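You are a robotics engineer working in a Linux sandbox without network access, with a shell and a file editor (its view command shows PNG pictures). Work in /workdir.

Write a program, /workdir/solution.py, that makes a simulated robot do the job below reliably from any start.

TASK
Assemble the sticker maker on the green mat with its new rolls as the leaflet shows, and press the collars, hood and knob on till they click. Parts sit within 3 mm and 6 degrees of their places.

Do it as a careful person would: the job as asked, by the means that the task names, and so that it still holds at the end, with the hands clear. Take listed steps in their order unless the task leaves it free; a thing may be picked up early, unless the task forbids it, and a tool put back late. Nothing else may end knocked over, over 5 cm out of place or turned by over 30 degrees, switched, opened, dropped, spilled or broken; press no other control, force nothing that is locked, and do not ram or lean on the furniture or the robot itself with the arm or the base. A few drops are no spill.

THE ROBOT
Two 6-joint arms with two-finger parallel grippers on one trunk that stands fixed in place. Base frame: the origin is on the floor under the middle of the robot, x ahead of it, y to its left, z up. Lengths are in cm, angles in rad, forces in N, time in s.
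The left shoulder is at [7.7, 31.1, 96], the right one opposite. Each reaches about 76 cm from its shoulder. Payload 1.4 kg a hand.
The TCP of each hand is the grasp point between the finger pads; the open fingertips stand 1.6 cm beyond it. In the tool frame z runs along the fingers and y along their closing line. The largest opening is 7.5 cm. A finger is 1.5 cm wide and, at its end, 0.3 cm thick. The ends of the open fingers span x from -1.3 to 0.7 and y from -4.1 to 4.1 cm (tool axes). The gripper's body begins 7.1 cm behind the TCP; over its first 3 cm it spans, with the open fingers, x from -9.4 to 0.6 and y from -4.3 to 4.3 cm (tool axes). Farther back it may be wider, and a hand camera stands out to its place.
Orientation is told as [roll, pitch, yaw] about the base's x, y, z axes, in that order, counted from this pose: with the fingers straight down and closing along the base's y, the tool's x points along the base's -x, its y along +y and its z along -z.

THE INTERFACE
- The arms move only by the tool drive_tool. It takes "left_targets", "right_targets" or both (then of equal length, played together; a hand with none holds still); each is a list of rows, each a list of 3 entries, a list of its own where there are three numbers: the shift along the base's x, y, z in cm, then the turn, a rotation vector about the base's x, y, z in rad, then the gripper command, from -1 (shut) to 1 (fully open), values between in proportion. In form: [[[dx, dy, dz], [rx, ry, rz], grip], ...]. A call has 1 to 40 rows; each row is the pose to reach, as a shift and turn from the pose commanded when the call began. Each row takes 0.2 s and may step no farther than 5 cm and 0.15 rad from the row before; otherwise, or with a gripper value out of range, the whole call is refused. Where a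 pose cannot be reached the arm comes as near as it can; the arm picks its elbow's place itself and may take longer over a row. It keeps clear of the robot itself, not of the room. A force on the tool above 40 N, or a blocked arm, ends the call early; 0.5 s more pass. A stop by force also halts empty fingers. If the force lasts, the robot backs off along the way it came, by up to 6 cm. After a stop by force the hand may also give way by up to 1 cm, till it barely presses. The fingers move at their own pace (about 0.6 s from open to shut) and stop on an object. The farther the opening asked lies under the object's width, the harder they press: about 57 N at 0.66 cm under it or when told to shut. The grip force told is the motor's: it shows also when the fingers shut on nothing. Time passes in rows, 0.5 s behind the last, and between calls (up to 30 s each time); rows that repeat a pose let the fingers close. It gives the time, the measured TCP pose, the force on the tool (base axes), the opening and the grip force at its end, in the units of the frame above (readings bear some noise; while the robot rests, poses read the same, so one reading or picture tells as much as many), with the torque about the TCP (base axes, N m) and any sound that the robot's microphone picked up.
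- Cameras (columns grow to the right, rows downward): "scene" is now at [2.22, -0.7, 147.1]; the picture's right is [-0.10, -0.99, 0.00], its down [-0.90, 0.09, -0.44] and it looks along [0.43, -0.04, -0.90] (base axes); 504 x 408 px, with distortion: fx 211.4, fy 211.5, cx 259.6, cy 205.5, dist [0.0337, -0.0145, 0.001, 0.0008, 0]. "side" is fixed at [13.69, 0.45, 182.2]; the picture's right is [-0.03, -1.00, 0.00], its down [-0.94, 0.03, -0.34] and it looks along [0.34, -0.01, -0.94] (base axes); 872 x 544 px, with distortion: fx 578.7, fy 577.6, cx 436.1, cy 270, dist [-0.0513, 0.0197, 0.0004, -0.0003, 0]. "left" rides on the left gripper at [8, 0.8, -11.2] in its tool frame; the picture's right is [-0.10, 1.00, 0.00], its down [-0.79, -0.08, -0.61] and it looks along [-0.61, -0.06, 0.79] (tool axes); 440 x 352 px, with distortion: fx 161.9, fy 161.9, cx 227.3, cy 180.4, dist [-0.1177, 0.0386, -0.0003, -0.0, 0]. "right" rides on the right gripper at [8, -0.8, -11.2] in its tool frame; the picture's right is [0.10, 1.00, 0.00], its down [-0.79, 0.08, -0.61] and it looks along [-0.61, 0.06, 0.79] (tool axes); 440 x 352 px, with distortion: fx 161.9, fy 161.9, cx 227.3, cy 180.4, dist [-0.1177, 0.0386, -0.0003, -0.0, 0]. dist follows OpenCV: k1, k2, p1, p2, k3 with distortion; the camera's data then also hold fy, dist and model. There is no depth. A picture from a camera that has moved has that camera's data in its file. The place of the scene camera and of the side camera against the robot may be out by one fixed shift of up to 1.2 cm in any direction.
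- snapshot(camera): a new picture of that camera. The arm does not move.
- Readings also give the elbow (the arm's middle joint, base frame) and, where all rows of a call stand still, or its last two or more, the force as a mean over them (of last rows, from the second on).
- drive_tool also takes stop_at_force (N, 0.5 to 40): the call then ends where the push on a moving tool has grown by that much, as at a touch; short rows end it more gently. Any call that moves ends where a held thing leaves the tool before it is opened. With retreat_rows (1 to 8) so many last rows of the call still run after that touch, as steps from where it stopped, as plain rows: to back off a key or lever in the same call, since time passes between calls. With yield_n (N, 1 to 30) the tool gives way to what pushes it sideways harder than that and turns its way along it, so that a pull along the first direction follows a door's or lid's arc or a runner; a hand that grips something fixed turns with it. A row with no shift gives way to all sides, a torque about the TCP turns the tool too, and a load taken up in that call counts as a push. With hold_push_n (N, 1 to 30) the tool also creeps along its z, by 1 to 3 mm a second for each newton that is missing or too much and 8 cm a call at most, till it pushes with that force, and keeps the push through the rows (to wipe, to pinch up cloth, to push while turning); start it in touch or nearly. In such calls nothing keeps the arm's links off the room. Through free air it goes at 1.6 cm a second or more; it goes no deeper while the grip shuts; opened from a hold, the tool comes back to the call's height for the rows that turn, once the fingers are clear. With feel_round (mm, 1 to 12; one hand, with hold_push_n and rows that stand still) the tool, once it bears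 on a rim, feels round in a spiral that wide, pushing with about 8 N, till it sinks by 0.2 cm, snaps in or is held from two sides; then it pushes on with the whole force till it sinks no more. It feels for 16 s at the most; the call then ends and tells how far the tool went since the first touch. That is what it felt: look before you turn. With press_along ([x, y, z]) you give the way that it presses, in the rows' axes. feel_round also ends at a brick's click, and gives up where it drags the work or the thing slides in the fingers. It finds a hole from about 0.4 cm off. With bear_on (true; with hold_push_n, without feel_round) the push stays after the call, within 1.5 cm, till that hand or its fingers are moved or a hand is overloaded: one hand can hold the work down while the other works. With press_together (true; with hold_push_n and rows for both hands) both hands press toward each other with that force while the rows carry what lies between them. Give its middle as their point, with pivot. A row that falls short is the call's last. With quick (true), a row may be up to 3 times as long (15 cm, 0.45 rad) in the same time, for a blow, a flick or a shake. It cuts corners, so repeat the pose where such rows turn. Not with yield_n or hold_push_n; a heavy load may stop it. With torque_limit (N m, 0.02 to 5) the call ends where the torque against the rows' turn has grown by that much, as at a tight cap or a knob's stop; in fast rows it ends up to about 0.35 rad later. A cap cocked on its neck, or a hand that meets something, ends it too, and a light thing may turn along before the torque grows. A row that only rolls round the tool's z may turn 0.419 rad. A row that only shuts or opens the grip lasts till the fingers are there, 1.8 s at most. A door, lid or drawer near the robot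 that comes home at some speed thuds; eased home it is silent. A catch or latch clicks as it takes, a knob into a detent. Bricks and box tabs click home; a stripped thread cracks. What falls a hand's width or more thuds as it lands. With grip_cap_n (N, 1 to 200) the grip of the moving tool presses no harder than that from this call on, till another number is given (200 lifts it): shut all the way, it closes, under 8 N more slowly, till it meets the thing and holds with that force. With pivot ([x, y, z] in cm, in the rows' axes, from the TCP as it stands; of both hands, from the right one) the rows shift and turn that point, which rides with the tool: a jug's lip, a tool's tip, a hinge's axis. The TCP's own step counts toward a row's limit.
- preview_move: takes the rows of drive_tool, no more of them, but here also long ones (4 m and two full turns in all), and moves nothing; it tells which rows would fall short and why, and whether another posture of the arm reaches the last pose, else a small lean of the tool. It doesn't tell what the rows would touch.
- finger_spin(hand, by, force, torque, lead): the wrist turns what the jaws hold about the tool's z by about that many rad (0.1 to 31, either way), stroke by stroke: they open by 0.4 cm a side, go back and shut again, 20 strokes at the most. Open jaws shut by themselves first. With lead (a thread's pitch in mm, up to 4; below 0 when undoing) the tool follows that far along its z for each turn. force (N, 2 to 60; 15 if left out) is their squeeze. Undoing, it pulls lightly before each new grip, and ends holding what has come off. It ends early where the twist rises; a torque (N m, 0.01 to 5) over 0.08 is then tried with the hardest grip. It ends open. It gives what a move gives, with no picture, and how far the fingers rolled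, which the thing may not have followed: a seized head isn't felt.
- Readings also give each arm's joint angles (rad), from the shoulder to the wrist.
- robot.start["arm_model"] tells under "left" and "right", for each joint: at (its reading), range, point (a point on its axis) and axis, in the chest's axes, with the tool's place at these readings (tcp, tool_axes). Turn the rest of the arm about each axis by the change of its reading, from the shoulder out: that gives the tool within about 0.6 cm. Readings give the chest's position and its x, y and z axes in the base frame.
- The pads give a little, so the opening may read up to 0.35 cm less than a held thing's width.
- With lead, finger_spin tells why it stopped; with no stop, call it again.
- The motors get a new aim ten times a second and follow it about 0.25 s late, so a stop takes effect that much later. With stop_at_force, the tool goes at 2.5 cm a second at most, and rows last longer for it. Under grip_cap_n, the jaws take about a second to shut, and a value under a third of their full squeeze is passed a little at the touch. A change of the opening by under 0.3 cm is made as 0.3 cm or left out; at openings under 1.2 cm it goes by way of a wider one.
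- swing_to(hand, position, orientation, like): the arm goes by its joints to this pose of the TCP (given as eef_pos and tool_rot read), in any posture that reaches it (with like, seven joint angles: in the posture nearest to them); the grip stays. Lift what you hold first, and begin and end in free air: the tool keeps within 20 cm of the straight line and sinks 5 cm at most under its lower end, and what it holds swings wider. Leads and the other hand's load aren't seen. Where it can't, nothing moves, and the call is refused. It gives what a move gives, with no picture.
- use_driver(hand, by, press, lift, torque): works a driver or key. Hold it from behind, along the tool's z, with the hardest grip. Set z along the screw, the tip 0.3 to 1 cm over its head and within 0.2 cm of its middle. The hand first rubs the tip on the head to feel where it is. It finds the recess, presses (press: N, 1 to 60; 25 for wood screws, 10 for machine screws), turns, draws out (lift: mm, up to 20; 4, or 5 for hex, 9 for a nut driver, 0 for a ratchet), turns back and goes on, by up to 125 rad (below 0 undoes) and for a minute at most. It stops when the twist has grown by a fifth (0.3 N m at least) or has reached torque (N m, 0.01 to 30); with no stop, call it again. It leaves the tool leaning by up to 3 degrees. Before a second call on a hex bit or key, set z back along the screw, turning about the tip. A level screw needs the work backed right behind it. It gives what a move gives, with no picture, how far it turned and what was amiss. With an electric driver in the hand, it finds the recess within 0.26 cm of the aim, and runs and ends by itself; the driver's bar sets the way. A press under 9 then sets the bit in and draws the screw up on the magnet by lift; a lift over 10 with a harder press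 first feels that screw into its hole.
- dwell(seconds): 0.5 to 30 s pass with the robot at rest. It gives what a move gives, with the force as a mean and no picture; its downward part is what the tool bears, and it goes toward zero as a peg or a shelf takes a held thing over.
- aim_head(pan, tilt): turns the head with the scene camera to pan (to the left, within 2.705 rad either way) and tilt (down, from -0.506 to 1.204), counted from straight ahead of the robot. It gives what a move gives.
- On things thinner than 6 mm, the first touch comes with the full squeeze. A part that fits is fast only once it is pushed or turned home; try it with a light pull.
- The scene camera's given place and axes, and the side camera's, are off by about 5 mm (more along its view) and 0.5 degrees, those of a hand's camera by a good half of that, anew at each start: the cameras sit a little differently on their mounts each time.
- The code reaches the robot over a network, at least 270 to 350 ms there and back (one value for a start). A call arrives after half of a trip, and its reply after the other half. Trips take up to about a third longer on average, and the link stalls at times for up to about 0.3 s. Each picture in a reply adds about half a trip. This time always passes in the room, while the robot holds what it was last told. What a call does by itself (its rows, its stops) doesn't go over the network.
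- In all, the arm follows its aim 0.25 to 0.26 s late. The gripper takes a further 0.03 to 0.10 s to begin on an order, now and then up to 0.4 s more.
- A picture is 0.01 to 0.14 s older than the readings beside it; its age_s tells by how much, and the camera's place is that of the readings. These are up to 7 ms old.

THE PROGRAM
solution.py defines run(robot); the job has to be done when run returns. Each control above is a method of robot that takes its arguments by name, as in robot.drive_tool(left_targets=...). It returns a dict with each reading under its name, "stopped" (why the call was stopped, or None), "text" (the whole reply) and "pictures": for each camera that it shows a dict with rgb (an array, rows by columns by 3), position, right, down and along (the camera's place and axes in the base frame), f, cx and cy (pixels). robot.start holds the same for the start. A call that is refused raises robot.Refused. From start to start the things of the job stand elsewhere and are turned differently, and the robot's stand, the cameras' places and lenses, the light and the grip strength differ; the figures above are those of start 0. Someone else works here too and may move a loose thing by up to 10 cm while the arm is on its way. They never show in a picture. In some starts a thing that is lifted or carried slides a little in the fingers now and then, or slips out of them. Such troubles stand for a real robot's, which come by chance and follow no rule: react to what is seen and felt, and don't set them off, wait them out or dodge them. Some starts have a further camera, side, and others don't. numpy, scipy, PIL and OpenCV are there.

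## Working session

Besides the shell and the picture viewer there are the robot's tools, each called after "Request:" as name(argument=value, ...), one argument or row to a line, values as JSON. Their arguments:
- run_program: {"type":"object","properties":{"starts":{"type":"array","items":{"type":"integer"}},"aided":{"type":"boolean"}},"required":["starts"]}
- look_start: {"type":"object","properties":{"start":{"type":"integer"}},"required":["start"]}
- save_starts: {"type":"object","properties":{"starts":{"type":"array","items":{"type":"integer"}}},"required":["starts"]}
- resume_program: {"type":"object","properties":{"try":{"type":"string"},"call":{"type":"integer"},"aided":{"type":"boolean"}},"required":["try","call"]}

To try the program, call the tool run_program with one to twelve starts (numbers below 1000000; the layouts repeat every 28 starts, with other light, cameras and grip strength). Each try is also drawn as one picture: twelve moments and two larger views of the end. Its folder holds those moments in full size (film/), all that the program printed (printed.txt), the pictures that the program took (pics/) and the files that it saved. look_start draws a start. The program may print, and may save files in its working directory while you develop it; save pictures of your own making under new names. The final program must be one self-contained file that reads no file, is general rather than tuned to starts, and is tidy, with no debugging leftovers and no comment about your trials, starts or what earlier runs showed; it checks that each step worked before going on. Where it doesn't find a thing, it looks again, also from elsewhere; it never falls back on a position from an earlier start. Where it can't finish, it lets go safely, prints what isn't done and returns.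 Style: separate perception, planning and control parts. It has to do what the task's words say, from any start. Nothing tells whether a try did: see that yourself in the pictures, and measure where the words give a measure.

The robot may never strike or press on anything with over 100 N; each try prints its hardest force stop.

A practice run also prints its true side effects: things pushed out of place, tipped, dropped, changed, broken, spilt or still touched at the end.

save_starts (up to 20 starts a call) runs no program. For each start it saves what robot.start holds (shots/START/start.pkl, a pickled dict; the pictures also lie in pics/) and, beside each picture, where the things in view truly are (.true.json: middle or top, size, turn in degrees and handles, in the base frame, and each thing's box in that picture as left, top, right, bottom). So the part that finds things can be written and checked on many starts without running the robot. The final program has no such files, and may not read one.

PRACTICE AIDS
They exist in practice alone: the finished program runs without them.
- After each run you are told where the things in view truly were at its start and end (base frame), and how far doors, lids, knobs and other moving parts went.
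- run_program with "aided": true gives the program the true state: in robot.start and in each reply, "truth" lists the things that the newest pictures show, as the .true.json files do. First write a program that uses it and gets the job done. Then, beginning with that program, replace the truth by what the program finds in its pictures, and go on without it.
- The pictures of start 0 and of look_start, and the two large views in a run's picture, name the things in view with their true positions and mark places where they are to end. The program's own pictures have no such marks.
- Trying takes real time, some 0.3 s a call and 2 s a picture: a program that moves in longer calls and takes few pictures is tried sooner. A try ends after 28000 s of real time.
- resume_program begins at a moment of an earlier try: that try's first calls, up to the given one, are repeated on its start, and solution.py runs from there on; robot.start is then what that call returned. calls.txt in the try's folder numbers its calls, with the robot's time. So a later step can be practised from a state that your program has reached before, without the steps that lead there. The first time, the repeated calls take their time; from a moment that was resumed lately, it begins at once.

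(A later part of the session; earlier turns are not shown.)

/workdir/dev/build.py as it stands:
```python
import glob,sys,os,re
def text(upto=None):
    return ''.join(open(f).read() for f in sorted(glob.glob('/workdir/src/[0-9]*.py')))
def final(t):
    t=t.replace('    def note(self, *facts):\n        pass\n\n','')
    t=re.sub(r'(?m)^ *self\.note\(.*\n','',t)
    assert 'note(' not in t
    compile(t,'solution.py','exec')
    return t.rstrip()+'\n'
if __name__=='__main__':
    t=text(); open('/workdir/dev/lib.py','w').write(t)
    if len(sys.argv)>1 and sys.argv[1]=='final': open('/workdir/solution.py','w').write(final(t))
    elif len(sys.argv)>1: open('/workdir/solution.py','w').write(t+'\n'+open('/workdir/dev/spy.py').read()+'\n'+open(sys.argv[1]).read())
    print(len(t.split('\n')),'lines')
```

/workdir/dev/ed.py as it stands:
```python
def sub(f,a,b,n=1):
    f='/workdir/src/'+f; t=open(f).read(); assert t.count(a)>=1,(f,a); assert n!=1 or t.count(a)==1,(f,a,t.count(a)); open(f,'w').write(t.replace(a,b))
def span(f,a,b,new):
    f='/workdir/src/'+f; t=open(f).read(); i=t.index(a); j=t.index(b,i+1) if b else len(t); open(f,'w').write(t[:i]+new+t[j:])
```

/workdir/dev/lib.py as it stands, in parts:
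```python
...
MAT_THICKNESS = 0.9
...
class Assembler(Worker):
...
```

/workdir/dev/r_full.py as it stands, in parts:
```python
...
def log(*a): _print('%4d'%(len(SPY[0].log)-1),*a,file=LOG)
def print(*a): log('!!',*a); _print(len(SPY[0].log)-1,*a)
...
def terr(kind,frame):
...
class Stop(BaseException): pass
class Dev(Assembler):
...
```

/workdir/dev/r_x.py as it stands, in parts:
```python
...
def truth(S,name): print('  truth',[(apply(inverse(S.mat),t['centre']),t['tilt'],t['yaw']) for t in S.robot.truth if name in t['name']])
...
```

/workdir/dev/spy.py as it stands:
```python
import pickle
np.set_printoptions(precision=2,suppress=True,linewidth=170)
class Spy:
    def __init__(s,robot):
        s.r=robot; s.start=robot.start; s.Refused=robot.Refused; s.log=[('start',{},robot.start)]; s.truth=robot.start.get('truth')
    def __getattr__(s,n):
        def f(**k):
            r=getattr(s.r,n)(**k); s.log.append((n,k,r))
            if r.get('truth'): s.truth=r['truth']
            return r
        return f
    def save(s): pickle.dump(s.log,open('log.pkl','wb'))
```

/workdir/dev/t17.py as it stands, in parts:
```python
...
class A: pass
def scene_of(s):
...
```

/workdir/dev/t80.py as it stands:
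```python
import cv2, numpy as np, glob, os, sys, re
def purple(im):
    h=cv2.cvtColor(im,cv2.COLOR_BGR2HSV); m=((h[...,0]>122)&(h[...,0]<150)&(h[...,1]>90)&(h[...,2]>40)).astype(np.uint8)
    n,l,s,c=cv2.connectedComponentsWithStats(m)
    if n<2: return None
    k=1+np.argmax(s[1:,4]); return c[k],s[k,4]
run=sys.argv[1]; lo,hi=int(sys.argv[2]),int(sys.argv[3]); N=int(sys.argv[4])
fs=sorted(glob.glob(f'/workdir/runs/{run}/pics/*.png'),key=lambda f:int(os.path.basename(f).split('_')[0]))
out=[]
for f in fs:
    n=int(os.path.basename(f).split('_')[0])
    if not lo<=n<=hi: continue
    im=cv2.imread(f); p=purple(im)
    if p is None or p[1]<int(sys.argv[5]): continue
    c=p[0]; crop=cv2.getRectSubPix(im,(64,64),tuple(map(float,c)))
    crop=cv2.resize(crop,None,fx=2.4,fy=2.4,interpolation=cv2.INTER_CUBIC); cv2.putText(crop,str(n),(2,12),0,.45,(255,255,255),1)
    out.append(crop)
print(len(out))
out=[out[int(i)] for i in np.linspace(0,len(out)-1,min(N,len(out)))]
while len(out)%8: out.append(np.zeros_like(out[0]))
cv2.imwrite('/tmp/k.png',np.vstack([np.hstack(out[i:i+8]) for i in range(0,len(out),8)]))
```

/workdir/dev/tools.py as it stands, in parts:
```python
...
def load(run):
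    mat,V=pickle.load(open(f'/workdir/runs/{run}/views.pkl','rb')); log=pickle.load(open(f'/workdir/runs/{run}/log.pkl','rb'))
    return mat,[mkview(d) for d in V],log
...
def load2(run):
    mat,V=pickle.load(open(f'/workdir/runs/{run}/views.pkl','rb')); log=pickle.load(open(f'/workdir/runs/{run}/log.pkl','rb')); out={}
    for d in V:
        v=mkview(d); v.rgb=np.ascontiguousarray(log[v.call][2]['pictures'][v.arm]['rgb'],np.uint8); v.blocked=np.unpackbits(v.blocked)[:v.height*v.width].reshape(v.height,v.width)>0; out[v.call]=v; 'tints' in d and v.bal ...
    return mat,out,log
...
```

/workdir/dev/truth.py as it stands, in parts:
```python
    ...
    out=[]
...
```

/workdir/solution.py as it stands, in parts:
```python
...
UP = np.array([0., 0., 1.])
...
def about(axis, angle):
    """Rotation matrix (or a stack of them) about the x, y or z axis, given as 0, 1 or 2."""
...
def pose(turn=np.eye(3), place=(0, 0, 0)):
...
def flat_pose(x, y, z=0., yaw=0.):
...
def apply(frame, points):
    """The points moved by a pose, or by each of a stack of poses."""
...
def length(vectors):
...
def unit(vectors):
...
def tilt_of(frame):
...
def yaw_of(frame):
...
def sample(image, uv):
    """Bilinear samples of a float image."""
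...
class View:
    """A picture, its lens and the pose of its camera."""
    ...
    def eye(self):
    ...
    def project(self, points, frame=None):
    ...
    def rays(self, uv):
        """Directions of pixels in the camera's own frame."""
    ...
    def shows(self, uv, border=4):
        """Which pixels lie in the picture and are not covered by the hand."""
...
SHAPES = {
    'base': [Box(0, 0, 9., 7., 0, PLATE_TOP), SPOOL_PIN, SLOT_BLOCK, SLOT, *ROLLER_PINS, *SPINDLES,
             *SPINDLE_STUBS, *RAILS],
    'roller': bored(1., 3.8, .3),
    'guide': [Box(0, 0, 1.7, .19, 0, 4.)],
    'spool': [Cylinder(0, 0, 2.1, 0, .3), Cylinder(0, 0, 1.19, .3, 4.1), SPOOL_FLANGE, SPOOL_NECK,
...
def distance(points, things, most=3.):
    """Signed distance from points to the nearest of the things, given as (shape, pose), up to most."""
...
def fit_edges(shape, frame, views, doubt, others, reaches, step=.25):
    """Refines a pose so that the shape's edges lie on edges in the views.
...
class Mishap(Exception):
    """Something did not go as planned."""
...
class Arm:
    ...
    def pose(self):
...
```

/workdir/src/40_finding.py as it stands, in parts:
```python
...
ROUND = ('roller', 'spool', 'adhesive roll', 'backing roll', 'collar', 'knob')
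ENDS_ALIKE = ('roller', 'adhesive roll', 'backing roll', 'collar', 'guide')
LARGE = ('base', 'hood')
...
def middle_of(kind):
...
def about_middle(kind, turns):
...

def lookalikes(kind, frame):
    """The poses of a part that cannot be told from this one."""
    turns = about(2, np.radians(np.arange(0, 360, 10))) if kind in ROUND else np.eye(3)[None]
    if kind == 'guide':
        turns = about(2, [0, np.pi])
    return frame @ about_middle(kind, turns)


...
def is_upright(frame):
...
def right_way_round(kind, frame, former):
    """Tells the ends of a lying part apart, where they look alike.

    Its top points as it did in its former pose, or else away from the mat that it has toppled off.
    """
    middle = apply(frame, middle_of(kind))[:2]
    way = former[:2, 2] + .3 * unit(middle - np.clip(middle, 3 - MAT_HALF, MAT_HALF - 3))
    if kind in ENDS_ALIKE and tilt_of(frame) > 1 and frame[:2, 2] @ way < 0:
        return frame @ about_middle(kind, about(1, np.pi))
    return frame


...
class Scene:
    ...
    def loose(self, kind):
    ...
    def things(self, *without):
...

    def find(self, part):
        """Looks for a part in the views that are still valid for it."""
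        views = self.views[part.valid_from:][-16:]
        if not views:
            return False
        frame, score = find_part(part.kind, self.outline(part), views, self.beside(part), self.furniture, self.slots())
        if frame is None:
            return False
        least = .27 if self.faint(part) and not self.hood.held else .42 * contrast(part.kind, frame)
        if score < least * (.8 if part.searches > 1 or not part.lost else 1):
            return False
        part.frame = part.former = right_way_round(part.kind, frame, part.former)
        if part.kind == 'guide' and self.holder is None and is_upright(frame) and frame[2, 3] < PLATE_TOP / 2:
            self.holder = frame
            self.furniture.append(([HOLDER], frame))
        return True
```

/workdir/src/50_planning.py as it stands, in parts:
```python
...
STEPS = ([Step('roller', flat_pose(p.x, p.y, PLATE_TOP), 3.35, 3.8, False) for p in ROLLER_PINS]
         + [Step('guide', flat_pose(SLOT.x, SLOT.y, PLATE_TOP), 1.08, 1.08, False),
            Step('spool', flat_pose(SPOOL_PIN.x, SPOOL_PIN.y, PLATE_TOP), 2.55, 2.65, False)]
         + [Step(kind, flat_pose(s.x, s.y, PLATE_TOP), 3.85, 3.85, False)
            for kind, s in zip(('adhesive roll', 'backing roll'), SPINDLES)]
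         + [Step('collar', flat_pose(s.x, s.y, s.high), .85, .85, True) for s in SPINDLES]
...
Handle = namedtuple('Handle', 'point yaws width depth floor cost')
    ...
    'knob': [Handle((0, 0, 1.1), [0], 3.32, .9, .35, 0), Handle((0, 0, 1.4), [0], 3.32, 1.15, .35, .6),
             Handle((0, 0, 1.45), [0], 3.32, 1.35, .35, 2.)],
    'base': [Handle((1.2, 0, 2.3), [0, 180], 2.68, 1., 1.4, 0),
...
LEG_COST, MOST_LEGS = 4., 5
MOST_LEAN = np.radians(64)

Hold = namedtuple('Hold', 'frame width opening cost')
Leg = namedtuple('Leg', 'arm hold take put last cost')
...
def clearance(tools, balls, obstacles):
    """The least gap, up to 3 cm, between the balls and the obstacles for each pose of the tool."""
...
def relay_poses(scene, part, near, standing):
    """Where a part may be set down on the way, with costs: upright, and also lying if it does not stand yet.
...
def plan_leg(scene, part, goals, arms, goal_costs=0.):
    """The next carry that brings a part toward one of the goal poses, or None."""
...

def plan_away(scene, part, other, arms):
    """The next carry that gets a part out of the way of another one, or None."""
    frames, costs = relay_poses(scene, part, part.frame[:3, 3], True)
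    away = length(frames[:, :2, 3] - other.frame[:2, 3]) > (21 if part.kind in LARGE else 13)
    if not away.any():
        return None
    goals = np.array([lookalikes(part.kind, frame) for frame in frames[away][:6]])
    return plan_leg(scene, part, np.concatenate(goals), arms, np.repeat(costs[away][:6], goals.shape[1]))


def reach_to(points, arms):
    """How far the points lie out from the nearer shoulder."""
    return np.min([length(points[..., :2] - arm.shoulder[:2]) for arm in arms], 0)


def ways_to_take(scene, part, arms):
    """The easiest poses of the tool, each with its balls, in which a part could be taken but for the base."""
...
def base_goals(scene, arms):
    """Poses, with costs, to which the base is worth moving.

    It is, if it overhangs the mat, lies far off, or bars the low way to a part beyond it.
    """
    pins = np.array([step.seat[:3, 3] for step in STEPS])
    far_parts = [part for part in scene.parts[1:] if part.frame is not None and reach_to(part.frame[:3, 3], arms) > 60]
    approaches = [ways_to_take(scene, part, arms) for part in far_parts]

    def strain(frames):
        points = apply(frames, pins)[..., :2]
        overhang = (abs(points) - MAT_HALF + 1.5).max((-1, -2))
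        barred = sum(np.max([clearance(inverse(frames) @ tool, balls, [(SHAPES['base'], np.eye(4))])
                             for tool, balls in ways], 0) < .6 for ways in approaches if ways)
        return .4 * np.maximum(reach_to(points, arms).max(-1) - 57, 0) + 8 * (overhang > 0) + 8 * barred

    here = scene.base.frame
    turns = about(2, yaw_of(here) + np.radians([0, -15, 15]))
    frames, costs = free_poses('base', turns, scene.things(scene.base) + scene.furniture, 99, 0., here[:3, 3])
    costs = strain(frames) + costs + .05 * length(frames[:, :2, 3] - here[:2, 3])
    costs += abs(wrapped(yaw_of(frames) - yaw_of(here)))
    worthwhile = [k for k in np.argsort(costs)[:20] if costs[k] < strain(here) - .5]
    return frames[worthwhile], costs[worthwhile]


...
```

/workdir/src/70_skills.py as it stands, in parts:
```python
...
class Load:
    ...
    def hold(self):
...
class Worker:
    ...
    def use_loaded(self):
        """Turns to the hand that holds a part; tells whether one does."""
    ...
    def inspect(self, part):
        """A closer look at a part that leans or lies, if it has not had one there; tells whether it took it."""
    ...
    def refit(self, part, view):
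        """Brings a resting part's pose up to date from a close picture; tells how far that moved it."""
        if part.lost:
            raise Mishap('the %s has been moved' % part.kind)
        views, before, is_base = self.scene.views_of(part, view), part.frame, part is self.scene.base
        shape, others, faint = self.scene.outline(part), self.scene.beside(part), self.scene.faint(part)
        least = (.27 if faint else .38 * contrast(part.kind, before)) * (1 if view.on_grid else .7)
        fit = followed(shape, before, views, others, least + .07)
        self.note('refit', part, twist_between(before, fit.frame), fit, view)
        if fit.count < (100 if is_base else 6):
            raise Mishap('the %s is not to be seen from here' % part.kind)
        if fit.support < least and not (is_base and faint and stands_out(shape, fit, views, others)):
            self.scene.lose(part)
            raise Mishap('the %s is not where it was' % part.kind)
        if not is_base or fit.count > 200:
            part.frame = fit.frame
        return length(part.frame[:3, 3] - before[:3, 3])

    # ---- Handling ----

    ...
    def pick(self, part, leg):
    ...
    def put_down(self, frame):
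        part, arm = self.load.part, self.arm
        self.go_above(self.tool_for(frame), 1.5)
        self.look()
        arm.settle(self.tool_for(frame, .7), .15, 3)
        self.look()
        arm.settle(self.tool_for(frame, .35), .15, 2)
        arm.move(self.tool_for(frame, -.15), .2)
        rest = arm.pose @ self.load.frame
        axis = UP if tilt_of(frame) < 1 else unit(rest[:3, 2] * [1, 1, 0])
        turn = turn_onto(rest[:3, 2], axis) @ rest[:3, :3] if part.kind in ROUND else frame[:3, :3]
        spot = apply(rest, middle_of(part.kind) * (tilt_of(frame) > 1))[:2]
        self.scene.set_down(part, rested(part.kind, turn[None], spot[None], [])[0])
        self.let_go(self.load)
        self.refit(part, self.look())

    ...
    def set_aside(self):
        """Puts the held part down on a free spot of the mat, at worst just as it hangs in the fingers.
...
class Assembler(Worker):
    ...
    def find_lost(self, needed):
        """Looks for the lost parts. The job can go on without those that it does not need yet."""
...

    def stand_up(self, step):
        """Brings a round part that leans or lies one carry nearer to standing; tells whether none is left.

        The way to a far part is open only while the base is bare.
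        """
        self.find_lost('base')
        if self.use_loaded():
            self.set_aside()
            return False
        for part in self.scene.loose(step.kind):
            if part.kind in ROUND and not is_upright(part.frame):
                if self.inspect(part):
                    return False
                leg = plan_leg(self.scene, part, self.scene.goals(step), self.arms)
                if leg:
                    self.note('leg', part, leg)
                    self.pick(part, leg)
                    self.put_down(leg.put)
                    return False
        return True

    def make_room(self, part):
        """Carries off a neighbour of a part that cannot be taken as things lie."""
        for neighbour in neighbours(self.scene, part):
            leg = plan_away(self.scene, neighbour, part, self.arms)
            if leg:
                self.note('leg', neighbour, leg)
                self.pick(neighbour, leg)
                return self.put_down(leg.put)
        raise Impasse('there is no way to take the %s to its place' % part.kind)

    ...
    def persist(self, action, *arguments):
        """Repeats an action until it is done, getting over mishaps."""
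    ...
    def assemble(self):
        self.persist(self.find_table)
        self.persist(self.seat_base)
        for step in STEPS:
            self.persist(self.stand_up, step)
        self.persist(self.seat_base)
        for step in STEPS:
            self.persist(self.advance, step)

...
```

```bash
cd /workdir/dev; cat > /tmp/e.py <<'EOF'
from ed import *
f='40_finding.py'
sub(f,'''    if kind in ENDS_ALIKE and tilt_of(frame) > 1 and frame[:2, 2] @ way < 0:
        return frame @ about_middle(kind, about(1, np.pi))
    return frame
''','''    if kind in (*ENDS_ALIKE, 'knob') and tilt_of(frame) > 1 and frame[:2, 2] @ way < 0:
        return turned_over(kind, frame)
    return frame


def bore_darkness(frame, views):
    """By how much the middle of the standing knob's upper face is darker than the rest, or None if it is not seen."""
    face = apply(frame, middle_of('knob') * (1 + np.sign(frame[2, 2])))
    circle = about(2, np.radians(np.arange(0, 360, 30)))[:, :, 0] @ frame[:3, :3].T
    points = face + np.r_[.95 * circle, .17 * circle[::2], [np.zeros(3)]]
    total = weights = 0.
    for view in views:
        uv, ray = view.project(points), view.eye - face
        if unit(ray)[2] < .5 or unit(ray) @ view.frame[:3, 2] > -.55 or not view.shows(uv).all():
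            continue
        colours = sample(view.rgb.astype(np.float32), uv)
        if (colours[:, 2] > colours[:, 1]).all():
            light, weight = np.log(colours.sum(1) + 30), unit(ray)[2] / length(ray) ** 2
            total += weight * (np.percentile(light[:len(circle)], 15) - light[len(circle):].min())
            weights += weight
    return total / weights if weights else None
''')
sub(f,'''def lookalikes(kind, frame):''','''def turned_over(kind, frame):
    return frame @ about_middle(kind, about(1, np.pi))


def lookalikes(kind, frame):''')
EOF
PYTHONPATH=. python /tmp/e.py; python build.py r_full.py; cp solution_057.py ../solution.py
cat > t82.py <<'EOF'
from tools import *
import json
from PIL import Image
def pic_view(f):
    d=json.load(open(f[:-4]+'.json')); d['rgb']=np.array(Image.open(f).convert('RGB')); return View(d)
def positives():
    out=[]
    for f in sorted(glob.glob('/workdir/runs/057_start96/pics/*t.png'),key=lambda f:int(os.path.basename(f).split('_')[0])):
        n=int(os.path.basename(f).split('_')[0])
        if not 72<n<1897 : continue
        v=pic_view(f); h=cv2.cvtColor(v.rgb,cv2.COLOR_RGB2HSV); m=((h[...,0]>122)&(h[...,0]<160)&(h[...,1]>70)&(h[...,2]>25)).astype(np.uint8)
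        k,l,s,c=cv2.connectedComponentsWithStats(m)
        if k<2: continue
        k=1+np.argmax(s[1:,4])
        if s[k,4]<120: continue
        r=v.frame[:3,:3]@v.rays(c[k][None])[0]; p=v.eye+r*(75.8-v.eye[2])/r[2]
        fit=max((fit_edges(SHAPES['knob'],turned_over('knob',flat_pose(*(v.eye+(p-v.eye)*q)[:2],(v.eye+(p-v.eye)*q)[2]-.9)),[v],[.5,.5,.5,.03,.03,.01],[],(4,3,2,1.5,1.5)) for q in (.95,1,1.05)),key=lambda f:f.support)
        if fit.support<.55 or fit.frame[2,3]>78.5: continue
        b=bore_darkness(fit.frame,[v])
        if b is not None: out.append((n,round(length(v.eye-fit.frame[:3,3])),round(b,2)))
    print('POS',' '.join('%d/%d:%.2f'%o for o in out))
def negatives(run):
    try: mat,V,log=load2(run)
    except Exception as e: return ''
    out=[]
    for c,v in V.items():
        for k,f in v.things:
            if k=='knob' and f is not None and is_upright(f) and f[2,3]<2 and v.on_grid:
                b=bore_darkness(f,[v])
                if b is not None: out.append((b,c,length(v.eye-f[:3,3])))
    if not out: return run+' none'
    out.sort(reverse=True)
    return '%s n%d med %.3f top %s'%(run,len(out),np.median([o[0] for o in out]),' '.join('%.2f@%d/%.0f'%o for o in out[:3]))
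if __name__=='__main__':
    from multiprocessing import Pool
    P=Pool(2); a=P.apply_async(positives)
    runs=[os.path.basename(r) for p in ('045','046','052','053') for r in sorted(glob.glob(f'/workdir/runs/{p}_*'))]
    for o in P.imap(negatives,runs): print(o,flush=True)
    a.get()
EOF
time python t82.py 2>&1 | cut -c1-2500
```

```text
2485 lines
045_start38 n5 med -0.027 top 0.00@544/16 -0.02@133/22 -0.03@549/14
045_start39 n51 med -0.001 top 0.02@226/31 0.02@53/25 0.01@137/24
045_start40 n25 med -0.015 top 0.01@295/16 0.01@197/20 0.00@63/20
045_start41 n23 med -0.004 top 0.03@314/14 0.02@317/12 0.02@298/21
045_start42 n18 med -0.006 top 0.01@205/34 0.00@94/17 0.00@90/19
045_start43 n7 med 0.006 top 0.02@509/17 0.02@253/29 0.01@512/15
045_start44 n18 med -0.002 top 0.04@344/15 0.04@341/17 0.02@130/18
045_start45 n49 med -0.006 top 0.01@491/27 0.01@429/28 0.01@311/35
045_start46 n11 med -0.007 top 0.00@261/18 0.00@512/17 0.00@255/21
045_start47 n45 med -0.007 top 0.01@156/14 0.00@225/25 0.00@158/14
046_start48 n44 med -0.007 top 0.01@107/16 0.01@237/27 0.01@226/30
046_start49 n56 med -0.002 top 0.03@411/22 0.02@344/25 0.02@389/19
046_start50 n6 med -0.025 top 0.00@352/17 -0.00@312/31 -0.02@118/30
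046_start51 n30 med -0.021 top 0.00@153/21 0.00@163/19 -0.00@143/25
046_start52 n25 med -0.028 top 0.01@227/29 0.00@273/31 0.00@329/29
046_start53 n6 med -0.010 top 0.02@838/9 0.02@832/10 -0.00@849/28
046_start54 n7 med -0.006 top 0.01@112/26 -0.00@116/25 -0.01@123/25
046_start55 n29 med -0.004 top 0.01@297/30 0.01@222/27 0.01@358/26
046_start56 n22 med 0.004 top 0.04@218/19 0.02@200/21 0.01@234/21
046_start57 n32 med -0.002 top 0.02@126/22 0.01@260/27 0.01@402/34
052_start1004 n20 med -0.010 top 0.01@188/29 0.00@186/29 0.00@325/15
052_start1022 n24 med -0.001 top 0.03@366/18 0.02@116/22 0.02@100/16
052_start1027 n40 med -0.016 top 0.02@222/10 0.01@236/26 0.01@224/10
052_start1046 n10 med -0.016 top 0.02@451/18 0.00@157/22 0.00@456/15
052_start1061 n171 med -0.019 top 0.02@333/28 0.01@225/28 0.01@481/28
052_start1095 n17 med -0.022 top 0.02@558/17 0.00@194/25 0.00@49/36
052_start53 n40 med -0.003 top 0.02@101/22 0.02@105/13 0.02@97/19
052_start54 n18 med -0.006 top 0.03@538/18 0.01@518/16 0.00@233/30
053_start1027 n25 med -0.009 top 0.04@182/18 0.01@150/17 0.00@152/15
053_start1061 n17 med -0.013 top -0.01@162/16 -0.01@93/22 -0.01@300/27
053_start53 n56 med -0.007 top 0.02@485/14 0.01@607/20 0.01@252/13
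053_start58 n21 med -0.006 top 0.02@405/16 0.01@364/28 0.01@379/24
053_start59 n26 med -0.008 top 0.01@188/33 0.01@186/37 0.01@210/28
053_start60 n9 med -0.025 top 0.01@498/17 0.00@257/25 -0.01@501/15
053_start61 n60 med -0.002 top 0.03@289/23 0.01@542/32 0.01@494/26
053_start62 n49 med -0.004 top 0.02@169/11 0.01@195/18 0.01@193/18
POS 73/25:1.13 76/26:1.10 78/26:1.46 86/34:1.17 88/36:1.15 90/36:0.94 93/30:1.06 106/30:1.63 108/30:1.61 123/30:1.77 127/17:0.95 129/16:0.93 137/16:0.90 161/30:1.46 163/29:1.31 173/29:1.36 191/35:1.39 230/21:0.84 232/20:0.64 241/19:0.61 243/20:0.64 248/28:0.71 250/27:0.78 252/26:0.90 255/17:1.09 257/16:1.14 260/14:1.25 262/14:1.26 264/16:1.16 456/18:1.47 458/16:1.51 463/14:1.02 465/14:0.96 696/17:1.52 698/18:1.34 700/16:1.19 705/14:1.16 707/14:0.88 938/18:1.32 940/18:1.79 942/16:1.07 947/14:1.06 949/14:1.03 1170/15:0.95 1178/19:1.61 1181/17:0.39 1183/16:0.19 1192/26:1.88 1194/25:1.96 1196/25:1.97 1198/17:1.25 1200/16:1.04 1203/14:0.71 1205/14:0.65 1207/15:0.62 1287/15:0.69 1292/18:1.30 1294/17:1.33 1296/16:1.05 1300/15:0.75 1302/15:0.69 1304/15:0.77 1523/15:0.68 1528/18:1.28 1530/16:1.10 1767/17:1.02 1769/18:1.94 1771/16:1.72 1775/14:1.16 1777/14:1.03 1779/14:1.08
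real	0m18.267s
user	0m23.502s
sys	0m3.494s
```

```bash
cd /workdir/dev; cat > /tmp/e.py <<'EOF'
from ed import *
f='40_finding.py'
sub(f,"sample(view.rgb.astype(np.float32), uv)\n        if (colours","sample(view.rgb, uv)\n        if (colours")
sub(f,'''    def find(self, part):
        """Looks for a part in the views that are still valid for it."""
''','''    def correct_way_up(self, part):
        """Turns the standing knob's pose over if its bore shows at the wrong end; tells whether it did."""
        if part.kind != 'knob' or abs(part.frame[2, 2]) < .85:
            return False
        darkness = bore_darkness(part.frame, self.views[part.valid_from:][-16:])
        wrong = darkness is not None and (darkness > .2) == (part.frame[2, 2] > 0)
        if wrong:
            part.frame = part.former = turned_over(part.kind, part.frame)
        return wrong

    def find(self, part):
        """Looks for a part in the views that are still valid for it."""
''')
sub(f,'''right_way_round(part.kind, frame, part.former)
''','''right_way_round(part.kind, frame, part.former)
        self.correct_way_up(part)
''')
f='50_planning.py'
sub(f,"Handle((0, 0, 1.45), [0], 3.32, 1.35, .35, 2.)],","Handle((0, 0, 1.45), [0], 3.32, 1.35, .35, 2.), Handle((0, 0, .65), [0], 3.32, 1.05, .35, 2.5)],")
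sub(f,"MOST_LEAN = np.radians(64)\n","MOST_LEAN = np.radians(64)\nFAR = 60.  # from a shoulder; beyond it the hand comes in low\n")
span(f,"def plan_away(","def reach_to(",'''def plan_aside(scene, part, arms, suits):
    """The next carry that brings a part to one of the free spots that suit, or None."""
    frames, costs = relay_poses(scene, part, part.frame[:3, 3], True)
    chosen = np.flatnonzero(suits(frames[:, :3, 3]))[:6]
    if not len(chosen):
        return None
    goals = np.array([lookalikes(part.kind, frame) for frame in frames[chosen]])
    return plan_leg(scene, part, np.concatenate(goals), arms, np.repeat(costs[chosen], goals.shape[1]))


def plan_away(scene, part, other, arms):
    """The next carry that gets a part out of the way of another one, or None."""
    enough = 21 if part.kind in LARGE else 13
    return plan_aside(scene, part, arms, lambda spots: length((spots - other.frame[:3, 3])[:, :2]) > enough)


def plan_nearer(scene, part, arms):
    """The next carry that fetches a far part, if what is fitted before it may bar the way to it, or None."""
    if reach_to(part.frame[:3, 3], arms) < FAR:
        return None
    earlier = STEPS[:[step.kind for step in STEPS].index(part.kind)]
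    built = [(SHAPES[step.kind], scene.base.frame @ step.seat) for step in earlier]
    gaps = [clearance(tool, balls, built) for tool, balls in ways_to_take(scene, part, arms) if built]
    if not gaps or max(gaps) > 1.5:
        return None
    return plan_aside(scene, part, arms, lambda spots: reach_to(spots, arms) < FAR - 3)


''')
sub(f,"reach_to(part.frame[:3, 3], arms) > 60]","reach_to(part.frame[:3, 3], arms) > FAR]")
f='70_skills.py'
sub(f,'''            part.frame = fit.frame
        return length(''','''            part.frame = fit.frame
        if self.scene.correct_way_up(part):
            raise Mishap('the %s stands the other way up' % part.kind)
        return length(''')
sub(f,"axis = UP if tilt_of(frame) < 1 else unit(rest[:3, 2] * [1, 1, 0])","axis = UP * np.sign(frame[2, 2]) if abs(frame[2, 2]) > .5 else unit(rest[:3, 2] * [1, 1, 0])")
span(f,"    def stand_up(self, step):","    def make_room(",'''    def make_ready(self, step):
        """One carry that helps to stand a round part up or to fetch a far one; tells whether none is needed.

        The way to a far part is open only while the base is bare.
        """
        self.find_lost('base')
        if self.use_loaded():
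            self.set_aside()
            return False
        for part in self.scene.loose(step.kind):
            if part.kind not in ROUND or is_upright(part.frame):
                leg = plan_nearer(self.scene, part, self.arms)
            elif self.inspect(part):
                return False
            else:
                leg = plan_leg(self.scene, part, self.scene.goals(step), self.arms)
            if leg:
                self.pick(part, leg)
                self.put_down(leg.put)
                return False
        return True

''')
sub(f,"self.persist(self.stand_up, step)","self.persist(self.make_ready, step)")
EOF
cat ed.py; PYTHONPATH=. python /tmp/e.py; grep -n "stand_up" ../src/*.py r_*.py; python build.py r_full.py; cp solution_057.py ../solution.py; grep -n "def plan_aside" -B3 -A36 ../src/50_planning.py | grep -n "^.*def "; awk 'length>120' ../src/*.py; cat r_drop.py; cat > t83.py <<'EOF'
from t17 import *
A.mount=pose(np.eye(3),[8,0,-11.2])
def lean(leg,T): return np.degrees(np.arccos(-(T@leg.hold.frame)[2,2]))
def settle(kind,put):
    return put if tilt_of(put)>1 else flat_pose(*put[:2,3],0,yaw_of(put))
def near(s):
    sc,arms,mat=scene_of(s); out='%d:'%s; t0=time.time()
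    goals,costs=base_goals(sc,arms); leg=plan_leg(sc,sc.base,goals,arms,costs) if len(goals) else None
    if leg: sc.base.frame=leg.put
    t0=time.time()
    for p in sc.parts[1:]:
        if is_upright(p.frame):
            for it in range(3):
                leg=plan_nearer(sc,p,arms)
                if not leg: break
                out+=' %s %s->%s l%.0f/%.0f t%.0f'%(p.kind,p.frame[:2,3].round(),leg.put[:2,3].round(),lean(leg,leg.take),lean(leg,leg.put),np.degrees(tilt_of(leg.put))); p.frame=settle(p.kind,leg.put)
    return out+' %.0fs'%(time.time()-t0)
def flip(s):
    rng=np.random.default_rng(s); sc,arms,mat=scene_of(s); knob=[p for p in sc.parts if p.kind=='knob'][0]; t0=time.time()
    for step in STEPS[:-1]:
        p=[p for p in sc.parts if p.kind==step.kind and p.seat is None][0]; p.seat=step.seat; p.frame=None
    while True:
        knob.frame=turned_over('knob',flat_pose(rng.uniform(-14,8),rng.uniform(-24,24),0))
        if distance(apply(knob.frame,middle_of('knob')),sc.things(knob)+sc.furniture,9.)>2.5: break
    out='%d %s gap %.1f:'%(s,knob.frame[:2,3].round(),distance(apply(knob.frame,middle_of('knob')),sc.things(knob),20.))
    for it in range(6):
        leg=plan_leg(sc,knob,sc.goals(STEPS[-1]),arms)
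        if not leg: return out+' FAIL'
        out+=' [%s z%.2f l%.0f/%.0f t%.0f]'%(leg.arm.name[0],apply(leg.hold.frame,UP)[2],lean(leg,leg.take),lean(leg,leg.put),np.degrees(tilt_of(leg.put)))
        if leg.last: break
        knob.frame=settle('knob',leg.put)
    return out+' %.0fs'%(time.time()-t0)
if __name__=='__main__':
    from multiprocessing import Pool
    P=Pool(2)
    for o in P.imap(globals()[sys.argv[1]],range(int(sys.argv[2]))):
        if sys.argv[1]=='flip' or '->' in o: print(o,flush=True)
EOF
(time python t83.py flip 14; time python t83.py near 28) 2>&1 | grep -v "^$\|user\|sys"
```

```text
def sub(f,a,b,n=1):
    f='/workdir/src/'+f; t=open(f).read(); assert t.count(a)>=1,(f,a); assert n!=1 or t.count(a)==1,(f,a,t.count(a)); open(f,'w').write(t.replace(a,b))
def span(f,a,b,new):
    f='/workdir/src/'+f; t=open(f).read(); i=t.index(a); j=t.index(b,i+1) if b else len(t); open(f,'w').write(t[:i]+new+t[j:])
2518 lines
4:311:def plan_aside(scene, part, arms, suits):
14:321-def plan_away(scene, part, other, arms):
20:327-def plan_nearer(scene, part, arms):
32:339-def reach_to(points, arms):
37:344-def ways_to_take(scene, part, arms):
        self.note('held', twist_between(inverse(hold.frame), held), twist_between(inverse(self.tool_in(view)) @ rest @ spin, held), arm.width)
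import time as _time, traceback, io, builtins
KIND={'sticker maker base':'base','adhesive roll':'adhesive roll','pinch roller':'roller','backing paper roll':'backing roll','take-up spool':'spool','exit guide':'guide','retaining collar':'collar','clear hood':'hood','winding knob':'knob'}
LOG=open('log.txt','w',buffering=1); _print=builtins.print; SPY=[None]; MAT=[None]
def log(*a): _print('%4d'%(len(SPY[0].log)-1),*a,file=LOG)
def print(*a): log('!!',*a); _print(len(SPY[0].log)-1,*a)
def mm(t): return '[%s | %s]'%(' '.join('%.1f'%x for x in t[:3]*10),' '.join('%.1f'%x for x in np.degrees(t[3:])))
def desc(T): return 'y%.0f p%.0f'%(np.degrees(np.arctan2(-T[0,1],T[1,1])),np.degrees(np.arcsin(-T[2,0])))
def terr(kind,frame):
    T=SPY[0].log[-1][2].get('truth') or []
    for n,k,r in SPY[0].log:
        if MAT[0] is not None: break
        for t in r.get('truth') or []:
            if 'board' in t['name']: MAT[0]=flat_pose(*t['centre'],np.radians(t['yaw']+90))
    if MAT[0] is None: return ''
    c=apply(frame,middle_of(kind)); o=[(apply(inverse(MAT[0]),t['centre'])-c,t['tilt']) for t in T if KIND.get(t['name'])==kind]
    if not o: return 'T?'
    d,tl=min(o,key=lambda x:length(x[0])); return 'T(%s t%.0f/%.0f)'%(' '.join('%.1f'%x for x in d*10),tl,np.degrees(tilt_of(frame)))
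class Stop(BaseException): pass
class Dev(Assembler):
    def note(s,tag,*f):
        if tag=='inhand': log('   inhand',f[0] if f[0].any() else '','w%.2f'%s.arm.width,terr(f[1].part.kind,s.tool_in(f[2])@f[1].frame),'' if f[2].on_grid else 'OFFGRID')
        elif tag in('refit','seated'): log('  ',tag,f[0].kind,mm(f[1]),'%.2f n%d'%(f[2].support,f[2].count),terr(f[0].kind,f[2].frame) if f[0].kind!='base' else '','' if f[3].on_grid else 'OFFGRID',*[[float(x) for x in y] for y in f[4:]])
        elif tag=='leg': l=f[1]; log('LEG',f[0].kind,l.arm.name,'c%.1f w%.1f'%(l.cost,l.hold.width),'take',desc(l.take@l.hold.frame),l.take[:2,3],'t%.0f'%np.degrees(tilt_of(l.take)),'put',desc(l.put@l.hold.frame),l.put[:2,3],'t%.0f'%np.degrees(tilt_of(l.put)),'' if l.last else 'relay')
        elif tag=='press': r=SPY[0].log[-1][2]; log('   press',*f,r[s.arm.name+'_wrist_force'])
        else: log('  ',tag,*[mm(x) if np.shape(x)==(6,) else x for x in f])
    def look(s):
        if len(SPY[0].log)>1000: raise Stop()
        return Assembler.look(s)
VIEWS=[]; ME=[]; _look=Arm.look
def spy_look(arm,glass):
    v=_look(arm,glass); s=ME[0]
    VIEWS.append(dict(v.__dict__,rgb=None,labels=None,tinted=None,taken=None,blocked=np.packbits(v.blocked),call=len(SPY[0].log)-1,arm=arm.name,mount=arm.mount,mat_colour=arm.mat_colour,tints=[np.median(arm.tints or [MAT_TINT],0)],width_=arm.width,load=s.load and (s.load.part.kind,s.load.frame),things=[(p.kind,s.scene.frame_of(p)) for p in s.scene.parts])); return v
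Arm.look=spy_look
def run(robot):
    SPY[0]=robot=Spy(robot); t0=_time.process_time(); a=Dev(robot); ME.append(a)
    try:
        for stage in (a.assemble, lambda: a.persist(a.withdraw)):
            try: stage()
            except Impasse as e: print('Cannot go on:',e)
        print('LEFT',[st.kind for st in STEPS if not a.scene.fitted(st)])
    except (Exception,Stop): print(traceback.format_exc()[-900:])
    finally:
        log('cpu %.0f'%(_time.process_time()-t0))
        for i,(n,k,r) in enumerate(robot.log):
            if n=='dwell': log('dwell',i)
            if n=='drive_tool' and 'reach' in r['text']: log('short',i,[l[:100] for l in r['text'].split('\n') if 'reach' in l])
        robot.save(); pickle.dump((inverse(a.arms[0].model.from_base),VIEWS),open('views.pkl','wb'))

DROPS=[]; _drive=Arm.drive; _run=run
def drop_drive(arm,twists):
    s=ME[0]
    if arm.load and len(twists)>14 and arm.load.part.kind in DROPS and not arm.load.tries:
        DROPS.remove(arm.load.part.kind); k=RNG.integers(4,8); g=float(np.clip(2*(arm.width+1.2)/FULL_OPENING-1,-1,1))
        rows=[[list(map(float,t[:3])),list(map(float,t[3:])),-1. if i<k else g] for i,t in enumerate(twists[:k+3])]
        arm.take(arm.robot.drive_tool(**{arm.name+'_targets':rows})); print('TEST DROP',arm.load.part.kind,arm.pose[:3,3].round())
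        _drive(arm,[np.zeros(6)]); raise Stopped('test')
    _drive(arm,twists)
Arm.drive=drop_drive
def run(robot):
    global RNG
    RNG=np.random.default_rng(int(abs(sum(robot.start['left_eef_pos']))*100))
    DROPS.extend(RNG.choice(['roller','guide','spool','adhesive roll','backing roll','collar','hood','knob','guide','spool','knob','hood'],2,replace=False))
    _run(robot)
0 [  0. -11.] gap 3.6: [r z0.61 l35/55 t90] [l z1.19 l55/35 t0] [r z1.20 l50/50 t0] 14s
1 [-3. 22.] gap 12.6: [l z0.62 l55/35 t90] [r z1.19 l55/35 t0] [r z1.08 l15/15 t0] 17s
2 [  4. -20.] gap 10.6: [r z0.62 l55/35 t90] [r z1.20 l40/50 t0] [r z1.00 l5/5 t0] 18s
3 [-12. -13.] gap 15.3: [l z0.61 l35/55 t90] [r z1.19 l35/55 t0] [l z1.08 l15/15 t0] 16s
4 [  7. -20.] gap 11.1: [r z0.62 l55/35 t90] [r z1.20 l40/50 t0] [r z1.12 l20/20 t0] 23s
5 [ 4. 15.] gap 7.3: [l z0.61 l35/55 t90] [l z1.19 l35/55 t0] [l z1.12 l20/20 t0] 22s
6 [-6. -6.] gap 3.6: [r z0.62 l55/35 t90] [r z1.19 l35/55 t0] [l z1.12 l20/20 t0] 16s
7 [-0. 19.] gap 10.0: [l z0.62 l55/35 t90] [r z1.19 l55/35 t0] [r z1.08 l15/15 t0] 12s
8 [-7. 23.] gap 18.7: [l z0.61 l35/55 t90] [l z1.19 l35/55 t0] [r z1.15 l25/25 t0] 14s
9 [-1. 13.] gap 4.4: [l z0.62 l55/35 t90] [r z1.19 l55/35 t0] [l z1.20 l40/40 t0] 12s
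10 [  7. -14.] gap 4.8: [r z0.61 l35/55 t90] [l z1.19 l55/35 t0] [r z1.15 l25/25 t0] 9s
11 [-11.  -0.] gap 7.7: [r z0.62 l55/35 t90] [l z1.19 l55/35 t0] [r z1.08 l15/15 t0] 16s
12 [-8. 21.] gap 13.4: [l z0.61 l35/55 t90] [l z1.19 l35/55 t0] [r z1.05 l10/10 t0] 22s
13 [ 5. 17.] gap 8.2: [l z0.62 l55/35 t90] [l z1.20 l40/50 t0] [l z1.08 l15/15 t0] 18s
real	1m56.577s
real	0m8.666s
```

```bash
cd /workdir/dev; sed -n 30,100p ../runs/057_start93/calls.txt | awk '{printf "%s:%s%s ", $1,$2,substr($4,1,1)}'; echo; python t80.py 057_start93 0 110 24 40; python -c "
from t17 import *
print([(t['centre'],t['tilt']) for t in truth(9) if 'knob' in t['name']], MAT_THICKNESS)"
```

```text
30:72.1s 31:76.5d 32:76.9s 33:99.2d 34:105.8d 35:106.2s 36:108.0d 37:108.3s 38:110.3d 39:111.9d 40:113.4d 41:113.7s 42:115.2d 43:115.5s 44:117.4d 45:117.7s 46:122.9d 47:123.2s 48:125.7d 49:127.2d 50:127.4s 51:130.3d 52:132.0d 53:133.8d 54:134.2s 55:138.2d 56:138.6s 57:154.8d 58:155.1s 59:156.9d 60:157.2s 61:159.1d 62:160.7d 63:161.1s 64:162.6d 65:162.9s 66:164.8d 67:165.1s 68:168.5d 69:169.8d 70:171.2d 71:175.4d 72:175.8s 73:179.3d 74:179.6s 75:183.3d 76:183.6s 77:189.2d 78:189.5s 79:191.2d 80:191.5s 81:193.4d 82:195.0d 83:195.4s 84:196.9d 85:197.2s 86:199.0d 87:199.4s 88:204.4d 89:204.8s 90:206.8d 91:207.1s 92:209.2d 93:211.3d 94:213.3d 95:213.6s 96:215.7d 97:217.4d 98:217.7s 99:220.0d 100:221.8d 
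28
[([71.6, 3.6, 75.5], 22)] 0.9
```

View /tmp/k.png

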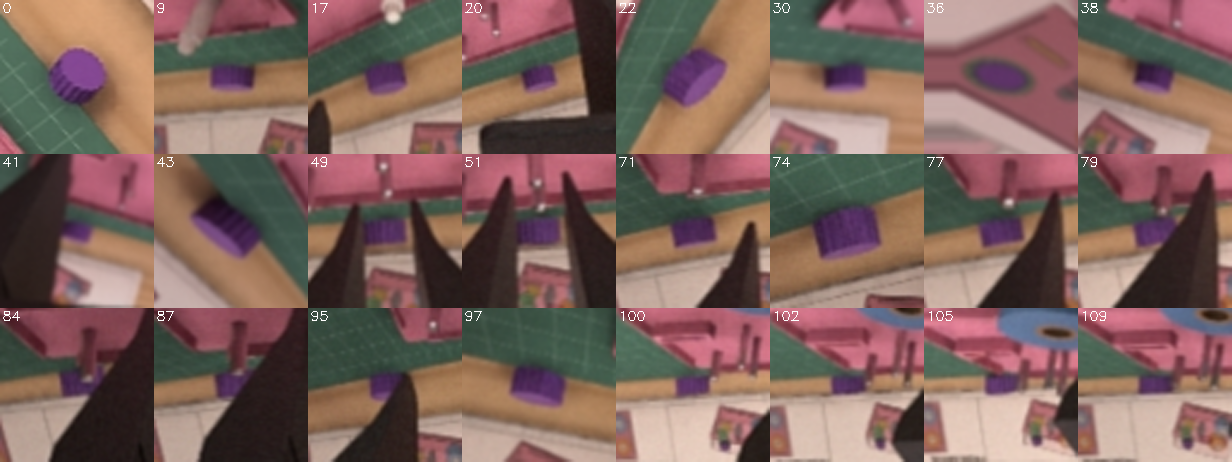

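```bash
cd /workdir/dev; cat r_full.py | tail -5 | cut -c1-200; cat build.py | head -30; cp r_full.py r_prep.py; cat >> r_prep.py <<'EOF'

def _stop(s,step): raise Stop()
Dev.advance=_stop
_mr=Assembler.make_ready
def _make_ready(s,step):
    if step.kind=='knob':
        for p in s.scene.parts:
            if p.kind=='knob': log('KNOB',None if p.frame is None else (p.frame[:3,3].round(1),terr('knob',p.frame)),'base',s.scene.base.frame is not None and s.scene.base.frame[:2,3].round(1))
    return _mr(s,step)
Dev.make_ready=_make_ready
EOF
python build.py r_prep.py
```

```text
        log('cpu %.0f'%(_time.process_time()-t0))
        for i,(n,k,r) in enumerate(robot.log):
            if n=='dwell': log('dwell',i)
            if n=='drive_tool' and 'reach' in r['text']: log('short',i,[l[:100] for l in r['text'].split('\n') if 'reach' in l])
        robot.save(); pickle.dump((inverse(a.arms[0].model.from_base),VIEWS),open('views.pkl','wb'))
import glob,sys,os,re
def text(upto=None):
    return ''.join(open(f).read() for f in sorted(glob.glob('/workdir/src/[0-9]*.py')))
def final(t):
    t=t.replace('    def note(self, *facts):\n        pass\n\n','')
    t=re.sub(r'(?m)^ *self\.note\(.*\n','',t)
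    assert 'note(' not in t
    compile(t,'solution.py','exec')
    return t.rstrip()+'\n'
if __name__=='__main__':
    t=text(); open('/workdir/dev/lib.py','w').write(t)
    if len(sys.argv)>1 and sys.argv[1]=='final': open('/workdir/solution.py','w').write(final(t))
    elif len(sys.argv)>1: open('/workdir/solution.py','w').write(t+'\n'+open('/workdir/dev/spy.py').read()+'\n'+open(sys.argv[1]).read())
    print(len(t.split('\n')),'lines')
2518 lines
```

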